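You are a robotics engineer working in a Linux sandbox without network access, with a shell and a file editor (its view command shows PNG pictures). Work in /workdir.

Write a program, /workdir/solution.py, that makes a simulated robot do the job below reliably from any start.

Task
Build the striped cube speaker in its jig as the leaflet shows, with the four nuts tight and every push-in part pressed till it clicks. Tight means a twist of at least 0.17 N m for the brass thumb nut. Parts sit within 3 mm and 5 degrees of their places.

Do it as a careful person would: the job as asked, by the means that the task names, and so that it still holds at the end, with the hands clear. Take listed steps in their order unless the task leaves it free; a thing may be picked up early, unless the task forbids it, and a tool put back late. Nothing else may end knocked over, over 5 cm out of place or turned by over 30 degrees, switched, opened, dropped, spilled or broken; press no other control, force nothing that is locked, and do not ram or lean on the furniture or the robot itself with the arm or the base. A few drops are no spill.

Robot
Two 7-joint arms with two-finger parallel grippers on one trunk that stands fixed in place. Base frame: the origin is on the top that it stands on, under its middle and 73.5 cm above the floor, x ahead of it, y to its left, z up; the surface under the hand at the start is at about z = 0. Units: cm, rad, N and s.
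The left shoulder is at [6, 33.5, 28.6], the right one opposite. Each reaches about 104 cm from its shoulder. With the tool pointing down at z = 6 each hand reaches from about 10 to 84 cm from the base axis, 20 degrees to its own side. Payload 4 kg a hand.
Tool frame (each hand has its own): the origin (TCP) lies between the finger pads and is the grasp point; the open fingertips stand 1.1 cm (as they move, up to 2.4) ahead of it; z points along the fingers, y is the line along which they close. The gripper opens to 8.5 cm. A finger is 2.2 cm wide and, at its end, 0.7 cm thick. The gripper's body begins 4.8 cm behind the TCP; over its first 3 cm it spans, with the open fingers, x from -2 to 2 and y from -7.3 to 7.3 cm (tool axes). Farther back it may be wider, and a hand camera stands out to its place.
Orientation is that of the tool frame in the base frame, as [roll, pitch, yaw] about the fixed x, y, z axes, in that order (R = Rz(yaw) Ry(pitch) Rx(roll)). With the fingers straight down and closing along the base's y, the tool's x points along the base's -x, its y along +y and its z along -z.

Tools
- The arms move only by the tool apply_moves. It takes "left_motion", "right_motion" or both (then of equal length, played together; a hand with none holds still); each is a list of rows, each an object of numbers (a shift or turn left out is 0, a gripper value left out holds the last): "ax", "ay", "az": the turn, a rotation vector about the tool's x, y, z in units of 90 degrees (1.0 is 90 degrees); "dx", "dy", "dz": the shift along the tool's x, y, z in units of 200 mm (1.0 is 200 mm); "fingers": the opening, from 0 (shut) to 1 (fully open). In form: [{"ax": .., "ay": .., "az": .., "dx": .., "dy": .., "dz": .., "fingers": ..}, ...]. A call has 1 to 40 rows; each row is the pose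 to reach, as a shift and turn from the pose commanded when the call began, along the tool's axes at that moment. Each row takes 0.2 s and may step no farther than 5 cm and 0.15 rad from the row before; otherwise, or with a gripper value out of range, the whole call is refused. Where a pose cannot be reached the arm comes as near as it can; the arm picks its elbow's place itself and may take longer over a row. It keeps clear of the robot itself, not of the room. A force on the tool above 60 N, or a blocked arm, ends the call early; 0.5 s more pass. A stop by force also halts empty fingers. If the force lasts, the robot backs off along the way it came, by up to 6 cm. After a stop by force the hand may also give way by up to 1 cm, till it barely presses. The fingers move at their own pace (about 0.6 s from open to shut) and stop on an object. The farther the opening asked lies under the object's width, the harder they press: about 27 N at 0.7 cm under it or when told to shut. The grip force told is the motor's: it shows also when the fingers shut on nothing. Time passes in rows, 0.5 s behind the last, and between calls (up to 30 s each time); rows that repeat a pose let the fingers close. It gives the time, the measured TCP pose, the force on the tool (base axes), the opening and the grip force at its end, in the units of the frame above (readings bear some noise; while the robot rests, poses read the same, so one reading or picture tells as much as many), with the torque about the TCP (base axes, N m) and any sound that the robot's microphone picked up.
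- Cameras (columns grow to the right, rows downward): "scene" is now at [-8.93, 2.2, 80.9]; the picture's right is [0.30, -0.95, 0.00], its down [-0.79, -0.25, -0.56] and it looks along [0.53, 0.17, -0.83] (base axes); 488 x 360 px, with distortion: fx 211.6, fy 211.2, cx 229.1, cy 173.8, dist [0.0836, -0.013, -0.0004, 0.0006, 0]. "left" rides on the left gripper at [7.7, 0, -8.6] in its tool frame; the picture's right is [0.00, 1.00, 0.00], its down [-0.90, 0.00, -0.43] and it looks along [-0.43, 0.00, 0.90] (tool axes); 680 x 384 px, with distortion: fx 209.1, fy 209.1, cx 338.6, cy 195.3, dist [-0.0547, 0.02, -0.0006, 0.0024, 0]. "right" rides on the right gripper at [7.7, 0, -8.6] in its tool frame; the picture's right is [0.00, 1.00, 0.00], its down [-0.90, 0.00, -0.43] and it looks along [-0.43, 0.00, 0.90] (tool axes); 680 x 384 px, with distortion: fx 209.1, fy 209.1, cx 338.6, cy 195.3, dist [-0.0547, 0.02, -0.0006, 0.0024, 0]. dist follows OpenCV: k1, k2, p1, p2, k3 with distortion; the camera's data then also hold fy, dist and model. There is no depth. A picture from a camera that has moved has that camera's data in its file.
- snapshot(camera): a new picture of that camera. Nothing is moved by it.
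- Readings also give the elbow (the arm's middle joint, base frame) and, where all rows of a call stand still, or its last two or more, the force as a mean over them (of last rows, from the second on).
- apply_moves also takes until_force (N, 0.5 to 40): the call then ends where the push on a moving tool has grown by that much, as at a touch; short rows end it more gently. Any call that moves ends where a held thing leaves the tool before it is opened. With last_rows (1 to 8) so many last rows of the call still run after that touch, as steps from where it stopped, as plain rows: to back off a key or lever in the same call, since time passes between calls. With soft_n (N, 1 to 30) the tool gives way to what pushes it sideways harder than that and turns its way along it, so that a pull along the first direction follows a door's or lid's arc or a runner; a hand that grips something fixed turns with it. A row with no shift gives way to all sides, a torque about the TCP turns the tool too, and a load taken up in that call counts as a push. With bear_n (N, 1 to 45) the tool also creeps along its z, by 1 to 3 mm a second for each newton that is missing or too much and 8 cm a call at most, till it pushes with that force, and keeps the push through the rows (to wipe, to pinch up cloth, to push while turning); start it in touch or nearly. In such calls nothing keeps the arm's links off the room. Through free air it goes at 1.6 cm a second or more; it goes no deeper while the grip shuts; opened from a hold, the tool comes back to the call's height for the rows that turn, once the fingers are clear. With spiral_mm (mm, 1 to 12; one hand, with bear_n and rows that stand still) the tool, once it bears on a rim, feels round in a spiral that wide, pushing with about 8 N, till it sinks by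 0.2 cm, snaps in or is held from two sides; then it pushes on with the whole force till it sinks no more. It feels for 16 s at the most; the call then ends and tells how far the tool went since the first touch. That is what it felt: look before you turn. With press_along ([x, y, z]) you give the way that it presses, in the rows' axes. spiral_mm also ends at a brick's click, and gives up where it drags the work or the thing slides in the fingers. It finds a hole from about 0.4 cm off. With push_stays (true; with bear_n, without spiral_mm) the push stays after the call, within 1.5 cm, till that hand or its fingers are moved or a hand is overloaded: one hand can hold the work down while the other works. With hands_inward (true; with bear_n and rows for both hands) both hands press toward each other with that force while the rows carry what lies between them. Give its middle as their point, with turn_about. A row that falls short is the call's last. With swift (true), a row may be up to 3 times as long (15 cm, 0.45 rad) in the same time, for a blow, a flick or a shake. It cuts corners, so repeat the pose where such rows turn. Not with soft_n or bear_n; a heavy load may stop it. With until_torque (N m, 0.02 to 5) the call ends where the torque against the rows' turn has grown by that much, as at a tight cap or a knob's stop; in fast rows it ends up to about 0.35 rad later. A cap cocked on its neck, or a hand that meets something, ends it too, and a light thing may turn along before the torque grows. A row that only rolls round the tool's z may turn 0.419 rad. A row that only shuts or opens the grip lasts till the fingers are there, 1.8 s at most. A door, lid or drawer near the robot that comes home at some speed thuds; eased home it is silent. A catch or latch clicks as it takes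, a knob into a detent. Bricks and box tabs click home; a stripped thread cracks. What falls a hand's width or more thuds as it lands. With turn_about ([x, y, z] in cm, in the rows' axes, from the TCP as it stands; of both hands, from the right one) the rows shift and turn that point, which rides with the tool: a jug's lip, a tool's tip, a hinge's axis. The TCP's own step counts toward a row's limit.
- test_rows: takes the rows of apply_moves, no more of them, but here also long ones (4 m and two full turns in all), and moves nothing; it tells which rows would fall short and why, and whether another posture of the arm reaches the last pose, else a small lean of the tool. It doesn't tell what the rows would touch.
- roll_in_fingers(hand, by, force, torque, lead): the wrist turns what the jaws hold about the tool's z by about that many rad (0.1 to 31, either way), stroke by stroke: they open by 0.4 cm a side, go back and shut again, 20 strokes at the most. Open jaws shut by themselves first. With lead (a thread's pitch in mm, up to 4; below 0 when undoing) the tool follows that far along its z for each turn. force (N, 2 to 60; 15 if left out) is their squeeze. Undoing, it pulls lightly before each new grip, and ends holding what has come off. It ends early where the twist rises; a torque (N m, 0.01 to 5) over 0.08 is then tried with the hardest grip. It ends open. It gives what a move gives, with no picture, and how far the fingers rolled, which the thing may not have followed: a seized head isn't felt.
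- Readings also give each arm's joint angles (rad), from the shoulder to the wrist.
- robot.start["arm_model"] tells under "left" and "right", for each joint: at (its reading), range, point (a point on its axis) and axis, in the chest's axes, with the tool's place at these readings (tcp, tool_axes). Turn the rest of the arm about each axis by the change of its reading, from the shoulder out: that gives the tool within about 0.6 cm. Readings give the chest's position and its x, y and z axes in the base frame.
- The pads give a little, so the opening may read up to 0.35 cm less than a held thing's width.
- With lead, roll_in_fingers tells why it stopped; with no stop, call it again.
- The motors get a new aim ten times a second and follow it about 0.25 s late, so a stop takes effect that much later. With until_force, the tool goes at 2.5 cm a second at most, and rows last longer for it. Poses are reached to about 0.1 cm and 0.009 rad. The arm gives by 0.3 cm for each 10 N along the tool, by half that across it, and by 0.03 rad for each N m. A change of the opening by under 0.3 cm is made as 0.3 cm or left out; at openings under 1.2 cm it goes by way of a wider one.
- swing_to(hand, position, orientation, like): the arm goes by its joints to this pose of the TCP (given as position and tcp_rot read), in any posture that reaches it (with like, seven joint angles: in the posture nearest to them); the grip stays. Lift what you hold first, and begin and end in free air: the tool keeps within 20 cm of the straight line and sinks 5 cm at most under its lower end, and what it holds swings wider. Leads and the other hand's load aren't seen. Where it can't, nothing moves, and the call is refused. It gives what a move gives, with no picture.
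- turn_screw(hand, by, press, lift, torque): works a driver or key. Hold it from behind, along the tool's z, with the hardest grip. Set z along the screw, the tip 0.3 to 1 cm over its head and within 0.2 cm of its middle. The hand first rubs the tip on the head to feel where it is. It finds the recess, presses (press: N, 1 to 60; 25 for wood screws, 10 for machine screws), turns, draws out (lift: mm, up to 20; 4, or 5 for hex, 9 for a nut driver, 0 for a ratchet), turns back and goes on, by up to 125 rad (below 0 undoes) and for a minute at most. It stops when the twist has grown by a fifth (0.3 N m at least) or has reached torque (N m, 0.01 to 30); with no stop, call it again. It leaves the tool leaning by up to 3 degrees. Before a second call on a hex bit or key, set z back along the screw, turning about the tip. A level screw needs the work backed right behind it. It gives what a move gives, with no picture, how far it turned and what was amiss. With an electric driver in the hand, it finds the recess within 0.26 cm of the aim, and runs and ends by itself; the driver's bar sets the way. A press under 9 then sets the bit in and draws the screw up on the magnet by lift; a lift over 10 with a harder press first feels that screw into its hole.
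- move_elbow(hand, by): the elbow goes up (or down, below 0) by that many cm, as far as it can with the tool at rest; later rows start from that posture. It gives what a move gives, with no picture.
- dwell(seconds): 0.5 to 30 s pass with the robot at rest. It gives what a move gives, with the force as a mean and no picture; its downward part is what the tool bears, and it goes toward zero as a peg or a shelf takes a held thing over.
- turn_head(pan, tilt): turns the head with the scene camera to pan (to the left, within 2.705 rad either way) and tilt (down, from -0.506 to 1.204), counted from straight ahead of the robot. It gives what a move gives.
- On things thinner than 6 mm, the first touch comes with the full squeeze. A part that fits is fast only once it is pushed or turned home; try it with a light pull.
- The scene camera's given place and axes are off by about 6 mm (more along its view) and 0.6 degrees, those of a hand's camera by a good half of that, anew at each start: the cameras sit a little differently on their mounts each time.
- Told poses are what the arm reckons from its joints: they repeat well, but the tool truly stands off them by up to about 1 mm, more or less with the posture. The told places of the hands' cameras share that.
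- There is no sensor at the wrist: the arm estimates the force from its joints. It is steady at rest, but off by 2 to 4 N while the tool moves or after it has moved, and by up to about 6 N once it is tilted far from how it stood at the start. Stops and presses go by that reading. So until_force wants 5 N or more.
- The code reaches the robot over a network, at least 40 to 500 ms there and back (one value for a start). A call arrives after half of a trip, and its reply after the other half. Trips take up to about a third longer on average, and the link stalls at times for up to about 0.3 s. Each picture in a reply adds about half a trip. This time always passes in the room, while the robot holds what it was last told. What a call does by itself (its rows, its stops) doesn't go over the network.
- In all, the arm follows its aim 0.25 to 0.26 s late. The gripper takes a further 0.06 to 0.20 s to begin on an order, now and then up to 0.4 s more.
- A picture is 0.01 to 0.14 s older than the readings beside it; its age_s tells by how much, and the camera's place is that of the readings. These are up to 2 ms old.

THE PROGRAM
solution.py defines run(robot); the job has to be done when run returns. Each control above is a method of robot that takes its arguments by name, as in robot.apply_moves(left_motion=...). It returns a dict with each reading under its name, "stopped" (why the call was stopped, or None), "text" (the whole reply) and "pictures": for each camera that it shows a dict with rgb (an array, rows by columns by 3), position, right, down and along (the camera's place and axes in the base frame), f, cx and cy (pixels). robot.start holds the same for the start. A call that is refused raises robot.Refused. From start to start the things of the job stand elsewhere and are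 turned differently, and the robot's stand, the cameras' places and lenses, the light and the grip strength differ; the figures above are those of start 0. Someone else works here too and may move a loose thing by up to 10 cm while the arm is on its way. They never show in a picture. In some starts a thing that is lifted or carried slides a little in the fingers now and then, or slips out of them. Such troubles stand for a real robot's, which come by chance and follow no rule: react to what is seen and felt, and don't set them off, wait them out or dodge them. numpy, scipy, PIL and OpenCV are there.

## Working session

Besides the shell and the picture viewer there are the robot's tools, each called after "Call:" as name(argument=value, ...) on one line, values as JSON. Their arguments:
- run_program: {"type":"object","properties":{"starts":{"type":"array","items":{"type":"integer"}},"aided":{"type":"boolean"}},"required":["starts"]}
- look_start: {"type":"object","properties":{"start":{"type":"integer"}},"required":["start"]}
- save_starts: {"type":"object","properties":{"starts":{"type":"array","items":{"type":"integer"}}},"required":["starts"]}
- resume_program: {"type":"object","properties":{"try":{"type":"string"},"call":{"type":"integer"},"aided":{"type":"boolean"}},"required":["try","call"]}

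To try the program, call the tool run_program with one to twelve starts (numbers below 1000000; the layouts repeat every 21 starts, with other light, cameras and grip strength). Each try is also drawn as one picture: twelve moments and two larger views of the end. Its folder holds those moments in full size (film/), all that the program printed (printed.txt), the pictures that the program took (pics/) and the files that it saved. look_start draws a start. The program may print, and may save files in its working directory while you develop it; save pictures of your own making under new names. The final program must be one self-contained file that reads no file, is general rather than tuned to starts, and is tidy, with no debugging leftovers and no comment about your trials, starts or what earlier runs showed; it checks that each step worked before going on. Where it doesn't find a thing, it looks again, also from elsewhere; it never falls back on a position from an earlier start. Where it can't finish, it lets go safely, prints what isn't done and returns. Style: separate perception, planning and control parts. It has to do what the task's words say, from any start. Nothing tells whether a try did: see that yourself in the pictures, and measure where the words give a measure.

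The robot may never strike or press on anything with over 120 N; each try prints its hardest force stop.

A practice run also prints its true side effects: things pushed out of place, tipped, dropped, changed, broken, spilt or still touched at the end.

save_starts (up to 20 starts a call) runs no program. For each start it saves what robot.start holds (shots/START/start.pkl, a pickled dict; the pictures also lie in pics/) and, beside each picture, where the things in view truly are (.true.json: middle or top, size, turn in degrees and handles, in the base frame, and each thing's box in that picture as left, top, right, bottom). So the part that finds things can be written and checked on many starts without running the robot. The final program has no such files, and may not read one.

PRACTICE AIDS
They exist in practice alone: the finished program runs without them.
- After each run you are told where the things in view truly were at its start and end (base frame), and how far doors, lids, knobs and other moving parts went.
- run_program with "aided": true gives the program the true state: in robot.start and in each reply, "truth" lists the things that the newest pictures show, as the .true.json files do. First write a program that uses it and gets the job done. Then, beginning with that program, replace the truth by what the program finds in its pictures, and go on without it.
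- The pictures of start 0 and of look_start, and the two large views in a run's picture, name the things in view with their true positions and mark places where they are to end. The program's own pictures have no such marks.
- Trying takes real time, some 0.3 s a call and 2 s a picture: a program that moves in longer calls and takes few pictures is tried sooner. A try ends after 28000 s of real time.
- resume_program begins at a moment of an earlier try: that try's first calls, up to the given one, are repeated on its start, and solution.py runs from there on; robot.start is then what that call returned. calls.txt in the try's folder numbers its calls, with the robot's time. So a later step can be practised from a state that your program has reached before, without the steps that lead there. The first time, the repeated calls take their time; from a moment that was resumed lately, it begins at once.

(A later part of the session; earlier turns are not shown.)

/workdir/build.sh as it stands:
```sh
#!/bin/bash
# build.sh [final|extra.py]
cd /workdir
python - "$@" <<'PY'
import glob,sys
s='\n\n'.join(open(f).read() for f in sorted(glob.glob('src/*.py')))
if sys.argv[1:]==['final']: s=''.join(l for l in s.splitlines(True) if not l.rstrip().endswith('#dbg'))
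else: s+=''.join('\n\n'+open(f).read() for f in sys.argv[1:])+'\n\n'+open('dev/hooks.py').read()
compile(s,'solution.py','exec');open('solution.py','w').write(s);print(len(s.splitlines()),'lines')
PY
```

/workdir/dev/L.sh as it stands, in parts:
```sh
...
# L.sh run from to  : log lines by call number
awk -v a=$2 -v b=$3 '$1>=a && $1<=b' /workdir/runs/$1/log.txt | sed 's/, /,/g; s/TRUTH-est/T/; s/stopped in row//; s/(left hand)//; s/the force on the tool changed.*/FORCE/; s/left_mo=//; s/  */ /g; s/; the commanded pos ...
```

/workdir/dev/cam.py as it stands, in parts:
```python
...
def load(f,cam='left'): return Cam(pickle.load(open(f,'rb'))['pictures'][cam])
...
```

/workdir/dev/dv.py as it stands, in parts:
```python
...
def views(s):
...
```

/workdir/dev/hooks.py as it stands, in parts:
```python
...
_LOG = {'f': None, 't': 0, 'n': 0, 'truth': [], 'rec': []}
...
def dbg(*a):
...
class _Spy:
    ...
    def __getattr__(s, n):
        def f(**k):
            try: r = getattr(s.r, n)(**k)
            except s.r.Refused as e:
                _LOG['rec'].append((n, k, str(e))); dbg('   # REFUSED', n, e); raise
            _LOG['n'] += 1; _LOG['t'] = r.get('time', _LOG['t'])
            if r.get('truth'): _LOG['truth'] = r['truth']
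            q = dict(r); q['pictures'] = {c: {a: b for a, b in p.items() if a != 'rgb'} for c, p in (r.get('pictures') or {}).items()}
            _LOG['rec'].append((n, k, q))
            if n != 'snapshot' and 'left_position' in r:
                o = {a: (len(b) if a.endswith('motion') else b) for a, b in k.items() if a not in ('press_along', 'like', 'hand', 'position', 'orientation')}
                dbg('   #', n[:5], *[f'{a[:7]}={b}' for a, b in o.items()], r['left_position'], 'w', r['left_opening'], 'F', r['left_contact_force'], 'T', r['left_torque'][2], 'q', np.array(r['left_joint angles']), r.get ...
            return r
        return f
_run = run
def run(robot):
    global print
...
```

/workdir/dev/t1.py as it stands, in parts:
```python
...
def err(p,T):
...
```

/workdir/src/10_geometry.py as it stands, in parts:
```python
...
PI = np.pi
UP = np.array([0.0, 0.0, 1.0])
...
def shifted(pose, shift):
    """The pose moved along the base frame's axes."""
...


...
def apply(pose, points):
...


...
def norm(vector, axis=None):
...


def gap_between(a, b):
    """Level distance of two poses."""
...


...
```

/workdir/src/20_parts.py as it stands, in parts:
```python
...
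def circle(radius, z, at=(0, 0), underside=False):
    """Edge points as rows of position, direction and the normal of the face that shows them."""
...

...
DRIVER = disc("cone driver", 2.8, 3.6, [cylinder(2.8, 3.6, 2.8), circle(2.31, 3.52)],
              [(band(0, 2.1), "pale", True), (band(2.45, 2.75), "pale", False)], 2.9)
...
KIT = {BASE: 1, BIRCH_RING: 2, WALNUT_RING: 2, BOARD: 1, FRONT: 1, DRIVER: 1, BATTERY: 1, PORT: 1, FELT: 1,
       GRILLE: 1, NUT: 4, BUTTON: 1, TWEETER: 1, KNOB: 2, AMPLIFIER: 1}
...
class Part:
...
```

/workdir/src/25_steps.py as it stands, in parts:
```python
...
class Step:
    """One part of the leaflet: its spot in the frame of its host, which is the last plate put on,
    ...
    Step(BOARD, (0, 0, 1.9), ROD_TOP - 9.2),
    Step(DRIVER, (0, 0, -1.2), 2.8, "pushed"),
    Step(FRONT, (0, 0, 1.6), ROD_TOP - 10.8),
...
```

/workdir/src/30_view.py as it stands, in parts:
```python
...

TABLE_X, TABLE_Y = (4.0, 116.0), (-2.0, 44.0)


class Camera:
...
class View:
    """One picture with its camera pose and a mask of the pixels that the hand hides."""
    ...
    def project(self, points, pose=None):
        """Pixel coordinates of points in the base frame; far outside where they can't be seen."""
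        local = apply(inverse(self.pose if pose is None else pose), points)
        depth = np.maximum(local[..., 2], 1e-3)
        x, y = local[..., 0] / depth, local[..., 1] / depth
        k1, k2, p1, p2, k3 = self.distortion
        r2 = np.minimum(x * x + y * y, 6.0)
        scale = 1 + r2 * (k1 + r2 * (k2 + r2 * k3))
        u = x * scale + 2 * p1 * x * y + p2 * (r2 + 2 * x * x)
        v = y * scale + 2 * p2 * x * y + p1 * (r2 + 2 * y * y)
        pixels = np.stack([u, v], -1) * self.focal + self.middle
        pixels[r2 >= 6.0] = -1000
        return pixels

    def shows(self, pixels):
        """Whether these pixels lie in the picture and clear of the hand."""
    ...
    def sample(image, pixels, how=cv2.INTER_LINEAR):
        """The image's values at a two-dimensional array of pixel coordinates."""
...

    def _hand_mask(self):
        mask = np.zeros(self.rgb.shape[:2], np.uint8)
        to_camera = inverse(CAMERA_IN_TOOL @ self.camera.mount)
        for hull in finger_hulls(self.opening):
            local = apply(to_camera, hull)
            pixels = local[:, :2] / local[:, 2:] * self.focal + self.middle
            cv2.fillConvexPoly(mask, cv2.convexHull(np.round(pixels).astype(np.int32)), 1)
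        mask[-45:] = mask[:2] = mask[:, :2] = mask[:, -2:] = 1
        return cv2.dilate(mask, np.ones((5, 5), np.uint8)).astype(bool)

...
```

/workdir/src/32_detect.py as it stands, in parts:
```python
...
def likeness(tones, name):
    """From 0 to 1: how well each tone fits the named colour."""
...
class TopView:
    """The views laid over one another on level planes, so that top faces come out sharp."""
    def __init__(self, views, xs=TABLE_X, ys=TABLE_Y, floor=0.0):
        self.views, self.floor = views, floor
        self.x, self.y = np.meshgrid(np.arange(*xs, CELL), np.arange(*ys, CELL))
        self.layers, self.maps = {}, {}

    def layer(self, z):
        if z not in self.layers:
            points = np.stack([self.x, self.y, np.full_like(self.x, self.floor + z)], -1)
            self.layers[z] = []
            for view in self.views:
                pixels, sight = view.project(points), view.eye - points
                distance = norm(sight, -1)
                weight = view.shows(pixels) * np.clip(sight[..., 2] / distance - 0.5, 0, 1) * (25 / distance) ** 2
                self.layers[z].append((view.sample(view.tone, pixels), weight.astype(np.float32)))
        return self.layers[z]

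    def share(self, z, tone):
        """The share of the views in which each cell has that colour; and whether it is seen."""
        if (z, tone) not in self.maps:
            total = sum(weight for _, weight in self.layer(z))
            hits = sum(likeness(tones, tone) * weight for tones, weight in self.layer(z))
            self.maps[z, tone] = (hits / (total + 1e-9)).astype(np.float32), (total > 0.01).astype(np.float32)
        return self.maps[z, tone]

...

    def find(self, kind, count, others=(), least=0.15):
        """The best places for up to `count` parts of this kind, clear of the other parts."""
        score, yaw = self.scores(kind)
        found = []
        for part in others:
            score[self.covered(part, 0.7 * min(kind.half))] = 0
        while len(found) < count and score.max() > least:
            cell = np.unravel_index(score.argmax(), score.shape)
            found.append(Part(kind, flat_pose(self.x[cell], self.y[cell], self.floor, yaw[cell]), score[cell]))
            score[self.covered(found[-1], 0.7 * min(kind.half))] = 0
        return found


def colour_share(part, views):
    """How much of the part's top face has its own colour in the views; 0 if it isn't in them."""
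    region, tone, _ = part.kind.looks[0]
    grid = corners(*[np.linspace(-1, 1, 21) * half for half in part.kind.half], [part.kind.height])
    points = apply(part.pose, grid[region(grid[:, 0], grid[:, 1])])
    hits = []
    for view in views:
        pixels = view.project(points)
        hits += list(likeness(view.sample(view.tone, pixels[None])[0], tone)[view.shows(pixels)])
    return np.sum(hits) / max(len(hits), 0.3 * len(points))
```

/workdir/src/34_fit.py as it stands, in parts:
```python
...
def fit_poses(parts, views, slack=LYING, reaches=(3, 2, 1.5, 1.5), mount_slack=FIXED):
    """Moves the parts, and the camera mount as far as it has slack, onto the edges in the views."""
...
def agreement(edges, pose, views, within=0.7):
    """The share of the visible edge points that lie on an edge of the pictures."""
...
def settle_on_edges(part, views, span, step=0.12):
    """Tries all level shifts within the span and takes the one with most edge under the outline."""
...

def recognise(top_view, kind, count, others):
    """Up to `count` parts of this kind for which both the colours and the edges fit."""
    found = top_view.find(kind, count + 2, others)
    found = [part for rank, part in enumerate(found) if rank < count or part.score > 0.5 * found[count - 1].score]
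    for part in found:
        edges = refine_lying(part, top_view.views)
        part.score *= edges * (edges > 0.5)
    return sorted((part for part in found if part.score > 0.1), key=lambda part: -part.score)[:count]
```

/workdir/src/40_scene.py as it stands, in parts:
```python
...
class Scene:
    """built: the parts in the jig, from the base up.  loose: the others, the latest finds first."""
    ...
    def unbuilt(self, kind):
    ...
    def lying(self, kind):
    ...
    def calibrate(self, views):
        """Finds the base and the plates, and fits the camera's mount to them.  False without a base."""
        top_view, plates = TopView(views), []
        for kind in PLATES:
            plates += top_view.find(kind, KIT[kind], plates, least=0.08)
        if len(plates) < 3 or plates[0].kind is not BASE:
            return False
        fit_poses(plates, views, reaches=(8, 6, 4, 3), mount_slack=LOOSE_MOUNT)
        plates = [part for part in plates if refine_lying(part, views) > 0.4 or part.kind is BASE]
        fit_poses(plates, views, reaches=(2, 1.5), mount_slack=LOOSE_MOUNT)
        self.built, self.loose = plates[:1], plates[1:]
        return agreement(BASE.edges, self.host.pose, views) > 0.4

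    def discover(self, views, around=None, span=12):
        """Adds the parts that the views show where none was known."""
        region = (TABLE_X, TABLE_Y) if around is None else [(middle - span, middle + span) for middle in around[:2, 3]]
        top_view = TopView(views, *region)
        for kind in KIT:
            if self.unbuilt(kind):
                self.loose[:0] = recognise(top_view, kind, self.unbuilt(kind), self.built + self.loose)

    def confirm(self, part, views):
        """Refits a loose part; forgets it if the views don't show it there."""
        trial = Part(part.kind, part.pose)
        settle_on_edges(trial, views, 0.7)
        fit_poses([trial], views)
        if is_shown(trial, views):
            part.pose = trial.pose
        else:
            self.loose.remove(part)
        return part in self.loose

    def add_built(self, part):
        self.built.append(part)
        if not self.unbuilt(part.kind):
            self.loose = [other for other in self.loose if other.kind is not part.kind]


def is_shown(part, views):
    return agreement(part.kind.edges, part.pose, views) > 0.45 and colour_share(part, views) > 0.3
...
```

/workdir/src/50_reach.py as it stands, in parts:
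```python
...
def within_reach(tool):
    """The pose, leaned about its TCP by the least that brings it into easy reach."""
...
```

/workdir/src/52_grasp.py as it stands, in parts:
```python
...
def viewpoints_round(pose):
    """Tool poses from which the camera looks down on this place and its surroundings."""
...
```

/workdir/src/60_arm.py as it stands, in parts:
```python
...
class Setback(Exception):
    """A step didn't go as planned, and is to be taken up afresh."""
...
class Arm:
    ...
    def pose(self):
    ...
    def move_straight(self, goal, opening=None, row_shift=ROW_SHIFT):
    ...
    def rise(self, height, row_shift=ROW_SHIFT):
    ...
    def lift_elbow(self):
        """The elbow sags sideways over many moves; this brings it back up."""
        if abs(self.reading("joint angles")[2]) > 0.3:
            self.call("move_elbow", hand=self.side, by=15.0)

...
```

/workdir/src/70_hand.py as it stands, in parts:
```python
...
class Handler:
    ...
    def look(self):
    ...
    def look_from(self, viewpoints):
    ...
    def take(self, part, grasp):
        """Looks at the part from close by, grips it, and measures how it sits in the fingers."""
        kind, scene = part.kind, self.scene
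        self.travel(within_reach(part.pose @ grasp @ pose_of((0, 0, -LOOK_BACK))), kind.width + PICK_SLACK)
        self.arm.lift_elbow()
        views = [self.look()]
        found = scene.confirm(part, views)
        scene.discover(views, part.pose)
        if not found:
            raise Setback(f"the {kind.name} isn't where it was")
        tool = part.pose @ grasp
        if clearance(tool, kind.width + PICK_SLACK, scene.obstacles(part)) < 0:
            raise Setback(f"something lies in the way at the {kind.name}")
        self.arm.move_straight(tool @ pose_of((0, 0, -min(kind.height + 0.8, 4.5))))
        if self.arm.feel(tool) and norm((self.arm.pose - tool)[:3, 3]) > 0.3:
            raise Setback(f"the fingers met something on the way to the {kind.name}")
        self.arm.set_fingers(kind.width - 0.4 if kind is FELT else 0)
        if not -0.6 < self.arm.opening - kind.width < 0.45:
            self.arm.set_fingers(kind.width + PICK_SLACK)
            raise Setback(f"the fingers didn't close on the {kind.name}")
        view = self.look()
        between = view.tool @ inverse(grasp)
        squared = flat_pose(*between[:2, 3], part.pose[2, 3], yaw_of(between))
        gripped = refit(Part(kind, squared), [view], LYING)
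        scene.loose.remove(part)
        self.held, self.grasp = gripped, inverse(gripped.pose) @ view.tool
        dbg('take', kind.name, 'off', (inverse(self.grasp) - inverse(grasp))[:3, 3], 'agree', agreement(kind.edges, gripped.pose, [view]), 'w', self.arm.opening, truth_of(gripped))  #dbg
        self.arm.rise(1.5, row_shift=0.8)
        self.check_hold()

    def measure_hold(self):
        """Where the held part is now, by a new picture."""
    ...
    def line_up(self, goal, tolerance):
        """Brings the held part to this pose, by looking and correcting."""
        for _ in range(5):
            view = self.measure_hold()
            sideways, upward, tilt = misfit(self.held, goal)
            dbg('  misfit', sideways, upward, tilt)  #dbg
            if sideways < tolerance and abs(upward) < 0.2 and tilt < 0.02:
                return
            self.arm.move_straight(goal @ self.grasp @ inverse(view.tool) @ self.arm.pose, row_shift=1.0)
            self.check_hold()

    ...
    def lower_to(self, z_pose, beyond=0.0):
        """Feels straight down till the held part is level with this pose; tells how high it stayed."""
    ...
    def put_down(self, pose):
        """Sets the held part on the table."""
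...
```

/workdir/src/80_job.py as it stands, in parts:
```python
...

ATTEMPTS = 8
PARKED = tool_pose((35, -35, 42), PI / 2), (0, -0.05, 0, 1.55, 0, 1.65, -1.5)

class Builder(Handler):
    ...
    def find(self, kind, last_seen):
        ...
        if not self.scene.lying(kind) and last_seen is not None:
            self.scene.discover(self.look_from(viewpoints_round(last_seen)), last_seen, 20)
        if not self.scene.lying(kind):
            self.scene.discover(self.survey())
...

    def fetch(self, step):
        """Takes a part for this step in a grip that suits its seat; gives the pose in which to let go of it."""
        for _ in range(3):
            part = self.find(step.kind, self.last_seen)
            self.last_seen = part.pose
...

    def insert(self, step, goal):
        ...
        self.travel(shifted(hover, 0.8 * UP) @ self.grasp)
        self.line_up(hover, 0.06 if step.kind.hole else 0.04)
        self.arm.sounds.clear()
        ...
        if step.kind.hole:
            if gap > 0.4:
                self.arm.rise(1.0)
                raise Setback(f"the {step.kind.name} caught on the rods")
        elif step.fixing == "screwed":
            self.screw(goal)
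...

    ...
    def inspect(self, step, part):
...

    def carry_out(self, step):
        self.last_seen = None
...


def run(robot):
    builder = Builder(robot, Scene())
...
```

```bash
cd /workdir && python - <<'E'
import re
def sub(f,a,b,c=1):
    s=open(f).read();assert a in s,(f,a);open(f,'w').write(s.replace(a,b,c))
sub('src/32_detect.py','''        self.layers, self.maps = {}, {}
''','''        self.layers, self.maps = {}, {}
        self.open = [np.uint8(~view.hidden) for view in views]
        self.taken = []

    def set_aside(self, part):
        """Leaves out of account all that a known part covers."""
        self.taken.append(part)
        self.maps.clear()
        for view, mask in zip(self.views, self.open):
            mask &= ~view.silhouette(part)
''')
sub('src/32_detect.py','''weight = view.shows(pixels) * np.clip(sight[..., 2] / distance - 0.5, 0, 1) * (25 / distance) ** 2
                self.layers[z].append((view.sample(view.tone, pixels), weight.astype(np.float32)))
        return self.layers[z]
''','''weight = np.clip(sight[..., 2] / distance - 0.5, 0, 1) * (25 / distance) ** 2
                self.layers[z].append((view.sample(view.tone, pixels), pixels, weight.astype(np.float32)))
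        return [(tones, weight * View.sample(mask, pixels, cv2.INTER_NEAREST))
                for (tones, pixels, weight), mask in zip(self.layers[z], self.open)]
''')
sub('src/32_detect.py','''            total = sum(weight for _, weight in self.layer(z))
            hits = sum(likeness(tones, tone) * weight for tones, weight in self.layer(z))
''','''            layer = self.layer(z)
            total = sum(weight for _, weight in layer)
            hits = sum(likeness(tones, tone) * weight for tones, weight in layer)
''')
sub('src/32_detect.py','''    def find(self, kind, count, others=(), least=0.15):
        """The best places for up to `count` parts of this kind, clear of the other parts."""
''','''    def find(self, kind, count, least=0.15):
        """The best places for up to `count` parts of this kind, clear of the known parts."""
''')
sub('src/32_detect.py','for part in others:','for part in self.taken:')
sub('src/30_view.py','''    def _hand_mask(self):''','''    def silhouette(self, part):
        """A mask of the pixels that the part covers."""
        def outline(points):
            mask, pixels = np.zeros(self.hidden.shape, np.uint8), self.project(apply(part.pose, points))
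            pixels = pixels[pixels[:, 0] != UNSEEN]
            if len(pixels) > 2:
                cv2.fillConvexPoly(mask, cv2.convexHull(np.round(pixels).astype(np.int32)), 1)
            return mask
        kind = part.kind
        mask = outline(np.vstack([kind.outline, kind.outline + kind.height * UP]))
        if kind.hole:
            mask &= ~(outline(circle(kind.hole, 0)[:, :3]) & outline(circle(kind.hole, kind.height)[:, :3]))
        return mask

    def _hand_mask(self):''')
sub('src/30_view.py','pixels[r2 >= 6.0] = -1000','pixels[r2 >= 6.0] = UNSEEN')
sub('src/30_view.py','(-2.0, 44.0)\n','(-2.0, 44.0)\nUNSEEN = -1000.0\n')
sub('src/34_fit.py','def recognise(top_view, kind, count, others):','def recognise(top_view, kind, count):')
sub('src/34_fit.py','top_view.find(kind, count + 2, others)','top_view.find(kind, count + 2)')
sub('src/40_scene.py','''            plates += top_view.find(kind, KIT[kind], plates, least=0.08)
''','''            plates += top_view.find(kind, KIT[kind], least=0.08)
            top_view.taken = plates
''')
s=open('src/40_scene.py').read()
a=s.index('    def discover(');b=s.index('    def confirm(')
s=s[:a]+'''    def missing(self, kind):
        return self.unbuilt(kind) - len(self.lying(kind))

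    def discover(self, views, kinds=KIT, around=None, span=14):
        """Looks in the views for the parts of these kinds whose places aren't known."""
        region = (TABLE_X, TABLE_Y)
        if around is not None:
            region = [np.clip((middle - span, middle + span), *limits) for middle, limits in zip(around[:2, 3], region)]
        top_view = TopView(views, *region)
        for part in self.built + self.loose:
            top_view.set_aside(part)
        for kind in filter(self.missing, kinds):
            for part in recognise(top_view, kind, self.missing(kind)):
                self.loose.insert(0, part)
                top_view.set_aside(part)

'''+s[b:]
open('src/40_scene.py','w').write(s)
E
cat dev/t1.py dev/dv.py
```

```text
from dv import *
NM={'birch ring':'birch ring','walnut ring':'walnut ring','driver board':'birch driver board','front plate':'walnut front plate','battery':'battery pack','amplifier':'amplifier module','port tube':'port tube','felt damper':'felt damper','cone driver':'white cone driver','thumb nut':'brass thumb nut','tweeter':'copper dome tweeter'}
def err(p,T):
    c=[t for t in T if t['name']==NM.get(p.kind.name)]
    if not c: return None
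    return min((p.pose[:2,3]-t['centre'][:2] for t in c),key=norm)
def draw(v,parts,k=2):
    im=cv2.resize(v.rgb,None,fx=k,fy=k,interpolation=cv2.INTER_CUBIC).clip(0,255).astype(np.uint8)
    for p in parts:
        for u in visible_edges(v,p.kind.edges,p.pose)[1]: cv2.circle(im,tuple(int(round(((a+.5)*k-.5)*16)) for a in u),12,(255,0,255),-1,cv2.LINE_AA,4)
    return im
if __name__=='__main__':
  for s in map(int,sys.argv[1:]):
    t0=time.time();cam,V,T=views(s);tv=TopView(V);P=[]
    for k in list(KIT)[:5]: P+=tv.find(k,KIT[k],P)
    fit_poses(P,V,reaches=(8,6,4,3),mount_slack=LOOSE_MOUNT)
    for p in P: refine_lying(p,V)
    fit_poses(P,V,reaches=(2,1.5),mount_slack=LOOSE_MOUNT)
    print(s,len(P),'jig',P[0].pose[:2,3],round(yaw_of(P[0].pose),3),'front',round(yaw_of(P[-1].pose),2),'minsc',round(min(p.score for p in P),2),'agree',round(min(agreement(p.kind.edges,p.pose,V) for p in P),2),'err',round(max(norm(err(p,T)) for p in P[1:]),2),end=' | ')
    tv=TopView(V);o=[]
    for k in list(KIT)[5:]:
        f=recognise(tv,k,KIT[k],P);P+=f
        e=[err(p,T) for p in f]
        o.append(f"{k.name[:4]} {min([p.score for p in f]+[1]):.2f}"+(' MISS' if len(f)<KIT[k] else ' BAD' if e[0] is not None and max(map(norm,e))>.25 else ''))
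    print(*o,round(time.time()-t0),flush=True)
    pickle.dump((cam.mount,[(p.kind.name,p.pose) for p in P]),open(f'det{s}.pkl','wb'))
import glob,pickle,sys,time
for f in sorted(glob.glob('/workdir/src/*.py')): exec(compile(open(f).read(),f,'exec'))
np.set_printoptions(suppress=True,linewidth=200,precision=2)
def sv(s): return pickle.load(open(glob.glob(f'/workdir/runs/01[23]_start{s}/sv.pkl')[0],'rb'))
def views(s):
    S=sv(s);cam=Camera();T={}
    for v in S:
        for t in v['truth']: T[(t['name'],tuple(t['centre']))]=t
    return cam,[View(cam,v['pic'],v['w']) for v in S[:10]],list(T.values())
def save(n,im,k=1):
    im=np.clip(im,0,255).astype(np.uint8)
    if k!=1: im=cv2.resize(im,None,fx=k,fy=k,interpolation=cv2.INTER_CUBIC)
    cv2.imwrite(f'/workdir/dev/v/{n}.png',im[...,::-1] if im.ndim==3 else im)
def dbg(*a): pass
def truth_of(p): return ""
```

```bash
cd /workdir && python - <<'E'
s=open('dev/t1.py').read()
s=s[:s.index("if __name__")]+'''if __name__=='__main__':
  for s in map(int,sys.argv[1:]):
    t0=time.time();cam,V,T=views(s);S=Scene();S.camera=cam;ok=S.calibrate(V);S.discover(V);o=[]
    for k in list(KIT)[1:]:
        f=S.lying(k);e=[err(p,T) for p in f]
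        o.append((f"{k.name[:4]} {min([p.score for p in f]+[1]):.2f}" if not k.hole else '')+(' MISS' if len(f)<KIT[k] else ' BAD' if e[0] is not None and max(map(norm,e))>.25 else ''))
    print(s,ok,*[a for a in o if a],round(time.time()-t0),flush=True)
    pickle.dump((cam.mount,[(p.kind.name,p.pose) for p in S.built+S.loose]),open(f'det{s}.pkl','wb'))
'''
open('dev/t1.py','w').write(s)
E
cd dev; export OMP_NUM_THREADS=1; (python t1.py 0 1 2 3 4 5 6 7 8 9 > o1.txt 2>&1 & python t1.py 10 11 12 13 14 15 16 17 18 19 > o2.txt 2>&1; wait); cat o1.txt o2.txt
```

```text
0 True cone 0.82 batt 0.73 port 0.40 felt 0.67 gril 0.65 thum 0.76 butt 0.41 twee 0.78 knob 0.90 ampl 0.49 11
1 True cone 0.79 batt 0.76 port 0.44 felt 0.66 gril 0.72 thum 0.74 butt 0.54 twee 0.64 knob 0.96 ampl 0.50 11
2 True cone 0.84 batt 0.73 port 0.41 felt 0.59 gril 0.60 thum 0.79 butt 0.58 twee 0.55 knob 0.49 ampl 0.39 10
3 True cone 0.84 batt 0.68 port 0.37 felt 0.62 gril 0.66 thum 0.64 butt 0.56 twee 0.40 BAD knob 0.94 ampl 0.45 11
4 True cone 0.82 batt 0.74 port 0.45 felt 0.56 gril 0.66 thum 0.74 butt 0.56 twee 0.76 knob 0.92 ampl 0.51 11
5 True cone 0.83 batt 0.76 port 0.40 felt 0.76 gril 0.72 thum 0.72 butt 0.32 twee 0.63 knob 0.96 ampl 0.52 11
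6 True cone 0.88 batt 0.76 port 0.45 felt 0.69 gril 0.66 thum 0.78 butt 0.65 twee 0.56 knob 0.97 ampl 0.21 11
7 True cone 0.82 batt 0.77 port 0.38 felt 0.67 gril 0.68 thum 0.76 butt 0.53 twee 0.62 knob 0.97 ampl 0.53 11
8 True cone 0.78 batt 0.73 port 0.32 felt 0.57 gril 0.63 thum 0.64 butt 0.51 twee 0.57 knob 0.54 ampl 0.39 11
9 True cone 0.64 batt 0.61 port 0.27 felt 0.46 gril 0.60 thum 0.66 butt 0.41 twee 0.63 BAD knob 0.86 ampl 0.30 11
10 True cone 0.82 batt 0.73 port 0.44 felt 0.57 gril 0.78 thum 0.55 butt 0.60 twee 0.75 knob 0.55 MISS ampl 0.43 11
11 True cone 0.83 batt 0.72 port 0.42 felt 0.55 gril 0.63 thum 0.66 butt 0.54 twee 0.28 knob 0.84 ampl 0.50 11
12 True cone 0.78 batt 0.74 port 0.39 felt 0.57 gril 0.60 thum 0.71 butt 0.46 twee 0.52 knob 0.89 ampl 0.51 10
13 True cone 0.75 batt 0.75 port 0.38 felt 0.71 gril 0.59 thum 0.75 butt 0.44 twee 0.59 knob 0.96 ampl 0.27 10
14 True  BAD  BAD cone 0.81 batt 0.70 port 0.41 felt 0.65 gril 0.70 thum 0.68 butt 0.53 twee 0.49 BAD knob 0.97 MISS ampl 0.43 11
15 True cone 0.83 batt 0.74 port 0.42 felt 0.72 gril 0.68 thum 0.79 butt 0.57 twee 0.61 knob 0.91 ampl 0.35 11
16 True cone 0.75 batt 0.71 port 0.38 felt 0.75 gril 0.62 thum 0.74 butt 0.47 twee 0.68 knob 0.81 ampl 0.37 11
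17 True  BAD cone 0.85 batt 0.65 port 0.46 felt 0.67 gril 0.66 thum 0.67 butt 0.56 twee 0.70 knob 0.92 ampl 0.37 11
18 True cone 0.80 batt 0.38 port 0.45 felt 0.76 gril 0.73 thum 0.72 butt 0.64 twee 0.51 knob 0.98 ampl 0.37 11
19 True cone 0.61 batt 0.70 port 0.46 felt 0.70 gril 0.55 thum 0.76 butt 0.56 twee 0.56 knob 0.89 ampl 0.27 11
```

```bash
cd /workdir/dev && cat > t2.py <<'E'
from t1 import *
KN={k.name:k for k in KIT}
for s in (14,17,3,9):
    cam,V,T=views(s);M,P=pickle.load(open(f'det{s}.pkl','rb'))
    print(s,[(n[:5],p[:2,3].round(0).tolist(),err(Part(KN[n],p),T).round(2).tolist()) for n,p in P if err(Part(KN[n],p),T) is not None and norm(err(Part(KN[n],p),T))>.2])
E
python t2.py
```

```text
14 [('tweet', [20.0, 27.0], [-0.22, 0.17]), ('thumb', [30.0, 34.0], [-0.17, 0.12]), ('thumb', [40.0, 33.0], [-0.18, 0.11]), ('felt ', [29.0, 21.0], [-0.17, 0.14]), ('batte', [47.0, 24.0], [-0.2, 0.07]), ('cone ', [64.0, 24.0], [-0.19, 0.08]), ('birch', [76.0, 10.0], [-0.2, 0.09]), ('birch', [93.0, 27.0], [-0.19, 0.08]), ('drive', [37.0, 9.0], [-0.22, 0.12]), ('front', [22.0, 11.0], [-0.22, 0.15])]
17 [('thumb', [53.0, 26.0], [0.06, 0.22]), ('cone ', [72.0, 24.0], [-0.01, 0.2]), ('birch', [85.0, 9.0], [0.04, 0.22]), ('birch', [102.0, 29.0], [0.04, 0.27]), ('walnu', [84.0, 28.0], [0.03, 0.21]), ('walnu', [100.0, 14.0], [0.06, 0.23])]
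3 [('tweet', [24.0, 26.0], [-0.2, 0.26]), ('drive', [44.0, 12.0], [-0.13, 0.17])]
9 [('tweet', [21.0, 27.0], [-0.24, 0.09]), ('felt ', [27.0, 24.0], [-0.22, 0.02]), ('batte', [43.0, 23.0], [-0.19, -0.08])]
```

```bash
cd /workdir
python - <<'E'
def sub(f,a,b,c=1):
    s=open(f).read();assert a in s,(f,a);open(f,'w').write(s.replace(a,b,c))
sub('src/25_steps.py','Step(DRIVER, (0, 0, -1.2), 2.8, "pushed")','Step(DRIVER, (0, 0, -1.2), 2.8)')
sub('src/32_detect.py','''def colour_share(part, views):
    """How much of the part's top face has its own colour in the views; 0 if it isn't in them."""
    region, tone, _ = part.kind.looks[0]
''','''def colour_share(part, views, tone=None):
    """How much of the part's top face has this colour, or its own, in the views; 0 if it isn't in them."""
    region, own_tone, _ = part.kind.looks[0]
''')
sub('src/32_detect.py','[0], tone)[view.shows','[0], tone or own_tone)[view.shows')
s=open('src/40_scene.py').read()
a=s.index('    def confirm(');b=s.index('    def add_built(')
s=s[:a]+'''    def confirm(self, part, views):
        """Refits a loose part and checks on its neighbours; looks afresh for those that have left their places."""
        trial = Part(part.kind, part.pose)
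        settle_on_edges(trial, views, 0.7)
        fit_poses([trial], views)
        gone = [other for other in self.loose if other is not part and gap_between(other.pose, part.pose) < 16
                and colour_share(other, views, "table") > 0.45]
        if is_shown(trial, views):
            part.pose = trial.pose
        else:
            gone.append(part)
        if gone:
            dbg('gone', [(p.kind.name, p.pose[:2, 3].round(1).tolist()) for p in gone], agreement(trial.kind.edges, trial.pose, views), colour_share(trial, views))  #dbg
            self.loose = [other for other in self.loose if other not in gone]
            self.discover(views, [kind for kind in KIT if any(other.kind is kind for other in gone)], part.pose)
        return part in self.loose

'''+s[b:]
s=s.replace('''            region = [np.clip((middle - span, middle + span), *limits) for middle, limits in zip(around[:2, 3], region)]
''','''            region = [np.clip(np.clip(middle, *limits) + (-span, span), *limits)
                      for middle, limits in zip(around[:2, 3], np.array(region))]
'''.replace('+ (-span, span)','+ np.array([-span, span])'))
open('src/40_scene.py','w').write(s)
sub('src/70_hand.py','''        views = [self.look()]
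        found = scene.confirm(part, views)
        scene.discover(views, part.pose)
        if not found:
''','''        if not scene.confirm(part, [self.look()]):
''')
sub('src/70_hand.py','for _ in range(5):\n            view = self.measure_hold()','for _ in range(3):\n            view = self.measure_hold()')
sub('src/60_arm.py','[2]) > 0.3:','[2]) > 0.7:')
s=open('src/80_job.py').read()
s=s.replace('self.scene.discover(self.look_from(viewpoints_round(last_seen)), last_seen, 20)','self.scene.discover(self.look_from(viewpoints_round(last_seen)), [kind], last_seen, 20)')
s=s.replace('self.line_up(hover, 0.06 if step.kind.hole else 0.04)','self.line_up(hover, 0.07 if step.kind.hole else 0.06)')
s=s.replace('''            if gap > 0.4:
                self.arm.rise(1.0)
                raise Setback(f"the {step.kind.name} caught on the rods")
''','''            for nudge in NUDGES:
                if gap < 0.4:
                    break
                self.arm.move_straight(shifted(hover, nudge) @ self.grasp, row_shift=0.8)
                self.line_up(shifted(hover, nudge), 0.06)
                gap = self.lower_to(goal)
                dbg('  nudged', nudge, gap)  #dbg
            else:
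                self.arm.rise(1.0)
                raise Setback(f"the {step.kind.name} caught on the rods")
''')
s=s.replace('ATTEMPTS = 8\n','ATTEMPTS = 4\nNUDGES = [(0, 0, 0)] + [(0.14 * np.cos(angle), 0.14 * np.sin(angle), 0) for angle in np.array([0, 3, 1, 4, 2, 5]) * PI / 3]\n')
a=s.index('    def carry_out(');b=s.index('def run(')
s=s[:a]+'''    def recover(self):
        """Leaves the hand empty and in free air."""
        if self.held and self.arm.opening < self.held.kind.width - 0.7:
            self.held = None
        if self.held:
            self.arm.rise(1.5, row_shift=0.8)
            self.put_down(self.last_seen)
        else:
            self.last_seen = self.arm.pose
            self.arm.move_straight(within_reach(shifted(self.arm.pose, max(0, 8 - self.arm.pose[2, 3]) * UP)))

    def carry_out(self, step):
        self.last_seen = None
        for attempt in range(ATTEMPTS):
            try:
                if attempt:
                    self.recover()
                self.inspect(step, self.insert(step, self.fetch(step)))
                return True
            except Setback as setback:
                print(f"{step.kind.name}: {setback}")
        return False


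'''+s[b:]
open('src/80_job.py','w').write(s)
sub('dev/hooks.py',"            if r.get('truth'): _LOG['truth'] = r['truth']\n","""            if r.get('truth'):
                _LOG['truth'] = r['truth']
                for t in r['truth']:
                    K = _LOG.setdefault('known', {}).setdefault(t['name'], [])
                    d = min((np.array(t['centre']) - c for c in K), key=norm, default=None)
                    if d is None or norm(d) > .12:
                        K.append(np.array(t['centre']))
                        if d is not None and _LOG['n'] > 27 and t['centre'][2] < 3 and norm(np.array(t['centre'][:2]) - _LOG.get('p', [0, 0])[:2]) > (7 if 'ring' in t['name'] or 'board' in t['name'] or 'plate' in t['name'] else 1) or t['tilt'] > 10: dbg('MOVED', t['name'], t['centre'], d, 'tilt', t['tilt'])
            if 'left_position' in r: _LOG['p'] = r['left_position']
""")
E
./build.sh
```

```text
1391 lines
```

Call:
run_program(starts=[3,0,1], aided=true)

```text
start 3: the program ran to its end; ended at 1669 s after 590 calls; force stops 0; side effects: none; picture: runs/015_start3/film.png
truly, at the start (base frame, cm): felt damper middle [28.4, 26.8, 2.0], turned -180.0 degrees; birch ring middle [96.6, 26.7, 1.0], turned -164.0 degrees; walnut ring middle [80.5, 30.1, 1.0], turned 170.0 degrees; birch ring middle [79.8, 14.8, 1.0], turned 177.0 degrees; walnut ring middle [100.8, 10.6, 1.0], turned 176.0 degrees; birch driver board middle [43.8, 12.2, 0.8], turned 178.0 degrees; white cone driver middle [68.0, 28.1, 1.8], turned -176.0 degrees; walnut front plate middle [28.3, 10.0, 1.0], turned -161.0 degrees; battery pack middle [47.5, 24.8, 1.1], turned 178.0 degrees; amplifier module middle [42.8, 22.6, 1.1], turned -180.0 degrees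; port tube middle [39.1, 26.1, 2.4], turned 167.0 degrees; brass thumb nut middle [48.7, 30.8, 0.7], turned -174.0 degrees; brass thumb nut middle [46.5, 36.4, 0.7], turned 175.0 degrees; brass thumb nut middle [41.0, 34.5, 0.7], turned -156.0 degrees; brass thumb nut middle [35.2, 32.7, 0.7], turned -149.0 degrees; copper dome tweeter middle [24.2, 25.4, 0.9], turned -168.0 degrees
truly, at the end (base frame, cm): birch ring middle [61.9, 12.0, 6.3], turned -180.0 degrees; walnut ring middle [61.9, 12.0, 4.4], turned -180.0 degrees; birch ring middle [61.9, 12.0, 2.6], turned 180.0 degrees; walnut ring middle [61.9, 11.9, 8.2], turned -180.0 degrees; birch driver board middle [61.9, 11.9, 10.0], turned -180.0 degrees; walnut front plate middle [61.9, 11.9, 11.8], turned 180.0 degrees; brass thumb nut middle [66.5, 16.5, 12.7], turned 177.0 degrees; brass thumb nut middle [57.3, 7.3, 12.7], turned -179.0 degrees; brass thumb nut middle [57.3, 16.5, 12.7], turned 156.0 degrees; brass thumb nut middle [66.5, 7.3, 12.7], turned 53.0 degrees; copper dome tweeter middle [61.9, 7.4, 12.5], turned 175.0 degrees; aluminium knob middle [66.5, 11.9, 12.8], turned -136.0 degrees; aluminium knob middle [57.3, 11.9, 12.8], turned -147.0 degrees; power button middle [61.9, 16.5, 12.6], turned 105.0 degrees; round grille middle [61.9, 11.9, 12.3], turned 145.0 degrees; walnut speaker back middle [61.9, 11.9, 6.4], turned 180.0 degrees
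battery: the battery doesn't sit in the fingers as it should
felt damper: the felt damper isn't where it was
tweeter: the tweeter doesn't sit in the fingers as it should
tweeter: the tweeter doesn't sit in the fingers as it should
tweeter: the tweeter doesn't sit in the fingers as it should

start 0: the program ran to its end; ended at 775 s after 345 calls; force stops 0; side effects: none; picture: runs/015_start0/film.png
truly, at the start (base frame, cm): felt damper middle [26.2, 24.1, 2.0], turned -178.0 degrees; birch ring middle [95.4, 29.0, 1.0], turned 178.0 degrees; walnut ring middle [72.5, 30.3, 1.0], turned 172.0 degrees; birch ring middle [77.6, 8.9, 1.0], turned 178.0 degrees; walnut ring middle [95.5, 9.7, 1.0], turned 166.0 degrees; birch driver board middle [37.6, 12.0, 0.8], turned 170.0 degrees; white cone driver middle [61.0, 30.5, 1.8], turned 176.0 degrees; walnut front plate middle [17.6, 13.5, 1.0], turned -171.0 degrees; battery pack middle [45.1, 23.8, 1.1], turned -175.0 degrees; amplifier module middle [38.3, 24.5, 1.1], turned 168.0 degrees; port tube middle [31.0, 23.0, 2.4], turned 175.0 degrees; brass thumb nut middle [45.4, 33.5, 0.7], turned 152.0 degrees; brass thumb nut middle [40.3, 33.7, 0.7], turned -179.0 degrees; brass thumb nut middle [34.0, 33.1, 0.7], turned -164.0 degrees; brass thumb nut middle [30.6, 28.3, 0.7], turned -175.0 degrees; copper dome tweeter middle [20.0, 35.3, 0.9], turned -158.0 degrees
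truly, at the end (base frame, cm): birch ring middle [56.9, 12.1, 6.3], turned 180.0 degrees; walnut ring middle [57.0, 12.1, 4.4], turned 180.0 degrees; birch ring middle [57.0, 12.1, 2.5], turned 0.0 degrees; walnut ring middle [56.9, 12.1, 8.3], turned 180.0 degrees; birch driver board middle [56.9, 12.1, 10.0], turned -180.0 degrees; white cone driver middle [56.9, 12.1, 9.8], turned 146.0 degrees; walnut front plate middle [56.9, 12.1, 11.8], turned -180.0 degrees; brass thumb nut middle [45.4, 33.5, 0.7], turned 152.0 degrees; brass thumb nut middle [52.4, 16.7, 12.7], turned -76.0 degrees; brass thumb nut middle [34.0, 33.1, 0.7], turned -164.0 degrees; brass thumb nut middle [30.6, 28.3, 0.7], turned -175.0 degrees; copper dome tweeter middle [20.0, 35.3, 0.9], turned -158.0 degrees; aluminium knob middle [29.3, 35.3, 0.8], turned 173.0 degrees; aluminium knob middle [25.5, 28.3, 0.8], turned -150.0 degrees; power button middle [59.2, 24.8, 0.7], turned 158.0 degrees; round grille middle [53.3, 26.7, 0.6], turned 179.0 degrees
birch ring: the fingers met something on the way to the birch ring
birch ring: the birch ring isn't where it was
thumb nut: the thumb nut isn't where it was
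thumb nut: the thumb nut isn't where it was
thumb nut: the thumb nut isn't where it was
thumb nut: no way to grip the thumb nut was found
not done: thumb nut

start 1: the program ran to its end; ended at 1508 s after 546 calls; force stops 0; side effects: none; picture: runs/015_start1/film.png
truly, at the start (base frame, cm): felt damper middle [25.5, 23.5, 2.0], turned 161.0 degrees; birch ring middle [92.1, 26.9, 1.0], turned -162.0 degrees; walnut ring middle [76.3, 29.6, 1.0], turned 175.0 degrees; birch ring middle [72.3, 10.8, 1.0], turned 169.0 degrees; walnut ring middle [94.6, 9.7, 1.0], turned 170.0 degrees; birch driver board middle [39.0, 12.6, 0.8], turned -174.0 degrees; white cone driver middle [63.3, 25.7, 1.8], turned 158.0 degrees; walnut front plate middle [17.0, 11.9, 1.0], turned 166.0 degrees; battery pack middle [43.8, 23.7, 1.1], turned 171.0 degrees; amplifier module middle [37.1, 26.0, 1.1], turned 175.0 degrees; port tube middle [31.4, 22.4, 2.4], turned 156.0 degrees; brass thumb nut middle [46.3, 36.0, 0.7], turned -174.0 degrees; brass thumb nut middle [39.3, 31.7, 0.7], turned -149.0 degrees; brass thumb nut middle [32.9, 36.4, 0.7], turned 179.0 degrees; brass thumb nut middle [27.8, 29.8, 0.7], turned 158.0 degrees; copper dome tweeter middle [28.6, 34.3, 0.9], turned -179.0 degrees
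truly, at the end (base frame, cm): birch ring middle [57.0, 12.0, 6.3], turned 180.0 degrees; walnut ring middle [57.0, 12.0, 4.5], turned -180.0 degrees; birch ring middle [57.0, 11.9, 2.6], turned -180.0 degrees; walnut ring middle [57.0, 11.9, 8.2], turned 180.0 degrees; birch driver board middle [57.0, 12.0, 10.0], turned 180.0 degrees; walnut front plate middle [57.1, 11.9, 11.8], turned 180.0 degrees; brass thumb nut middle [52.5, 16.5, 12.7], turned 125.0 degrees; brass thumb nut middle [61.7, 16.5, 12.7], turned -108.0 degrees; brass thumb nut middle [52.5, 7.3, 12.7], turned 42.0 degrees; brass thumb nut middle [61.7, 7.3, 12.7], turned -5.0 degrees; copper dome tweeter middle [57.0, 7.4, 12.5], turned 167.0 degrees; aluminium knob middle [52.5, 12.0, 12.9], turned -150.0 degrees; aluminium knob middle [61.7, 11.9, 12.8], turned -168.0 degrees; power button middle [57.1, 16.5, 12.6], turned 165.0 degrees; round grille middle [57.1, 11.9, 12.3], turned 101.0 degrees; walnut speaker back middle [57.1, 11.9, 6.4], turned -180.0 degrees
felt damper: a move was stopped in row 1 (left hand): the held thing left the tool; the commanded pose is now the measured one
felt damper: a move was stopped in row 3 (left hand): the held thing left the tool; the commanded pose is now the measured one
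```

```bash
cd /workdir && grep -v '#' runs/015_start3/log.txt | awk '$1>335' | grep -v 'hold moved\|misfit' | sed 's/, /,/g; s/TRUTH-est/T/' | cut -c1-330 | head -70
```

```text
right_grasp_force: 0.1
right_joint angles: [-0.049,-0.058,0.019,1.553,0.003,1.642,-1.501]
right_elbow: [3.59,-33.39,70.6]
chest position: [-0.01,0.01,28.56]
chest axes: [[1.0,0.0,0.0],[0.0,1.0,0.0],[0.0,0.0,1.0]]
head pan,tilt: [0.403,0.822]
fingers rolled: 16.755
strokes: 6
right_grasp_force: 0.1
right_joint angles: [-0.051,-0.058,0.019,1.553,0.002,1.642,-1.501]
right_elbow: [3.59,-33.39,70.6]
chest position: [-0.01,0.01,28.56]
chest axes: [[1.0,0.0,0.0],[0.0,1.0,0.0],[0.0,0.0,1.0]]
head pan,tilt: [0.403,0.822]
fingers rolled: 15.708
strokes: 6
right_elbow: [3.59,-33.39,70.6]
chest position: [-0.01,0.01,28.56]
chest axes: [[1.0,0.0,0.0],[0.0,1.0,0.0],[0.0,0.0,1.0]]
head pan,tilt: [0.403,0.822]
fingers rolled: 5.76
strokes: 4
stopped: the twist at the wrist rose to the torque asked for
 341    744 take thumb nut off [0.09,0.02,-0.21] agree 0.889 w 2.400 T [0.09,0.09,-0.0] yaw -174.0 tilt 0
 349    754   lowered 0.973 stopped in row 4 (left hand): the force on the tool changed by as much as was asked; the commanded pose now lies on the row's line,as far along as the tool got
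 350    816   roll 0.423 None 8.52
right_grasp_force: 0.1
right_joint angles: [-0.051,-0.058,0.019,1.553,0.002,1.642,-1.501]
right_elbow: [3.59,-33.39,70.6]
chest position: [-0.01,0.01,28.56]
chest axes: [[1.0,0.0,0.0],[0.0,1.0,0.0],[0.0,0.0,1.0]]
head pan,tilt: [0.403,0.822]
fingers rolled: 16.406
strokes: 6
 351    886   roll 0.194 None 8.52
right_grasp_force: 0.3
right_joint angles: [-0.051,-0.058,0.019,1.553,0.002,1.642,-1.501]
right_elbow: [3.59,-33.39,70.6]
chest position: [-0.01,0.01,28.56]
chest axes: [[1.0,0.0,0.0],[0.0,1.0,0.0],[0.0,0.0,1.0]]
head pan,tilt: [0.403,0.822]
fingers rolled: 15.708
strokes: 6
 352    958   roll -0.037 the twist at the wrist rose to the torque asked for 58,0.019,1.553,0.002,1.642,-1.501]
right_elbow: [3.59,-33.39,70.6]
chest position: [-0.01,0.01,28.56]
chest axes: [[1.0,0.0,0.0],[0.0,1.0,0.0],[0.0,0.0,1.0]]
head pan,tilt: [0.403,0.822]
fingers rolled: 10.734
strokes: 7
stopped: the twist at the wrist rose to the torque asked for
 358    967 inspect thumb nut [0.1,-0.15,-0.02] 0.010 agree 0.929 0.500 T [0.08,-0.03,-0.1] yaw 177.0 tilt 0
 364    976 take thumb nut off [-0.01,0.04,-0.12] agree 0.936 w 2.400 T [0.18,0.06,-0.0] yaw 175.0 tilt 1
 370    984   lowered 0.977 stopped in row 3 (left hand): the force on the tool changed by as much as was asked; the commanded pose now lies on the row's line,as far along as the tool got
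 371   1047   roll 0.707 None 8.52
right_grasp_force: 0.1
right_joint angles: [-0.051,-0.058,0.019,1.553,0.002,1.642,-1.501]
right_elbow: [3.59,-33.39,70.6]
chest position: [-0.01,0.01,28.56]
chest axes: [[1.0,0.0,0.0],[0.0,1.0,0.0],[0.0,0.0,1.0]]
head pan,tilt: [0.403,0.822]
fingers rolled: 16.755
strokes: 6
 372   1124   roll 0.467 None 8.52
right_grasp_force: 0.0
right_joint angles: [-0.051,-0.058,0.019,1.553,0.002,1.642,-1.501]
right_elbow: [3.59,-33.39,70.6]
chest position: [-0.01,0.01,28.56]
chest axes: [[1.0,0.0,0.0],[0.0,1.0,0.0],[0.0,0.0,1.0]]
head pan,tilt: [0.403,0.822]
```

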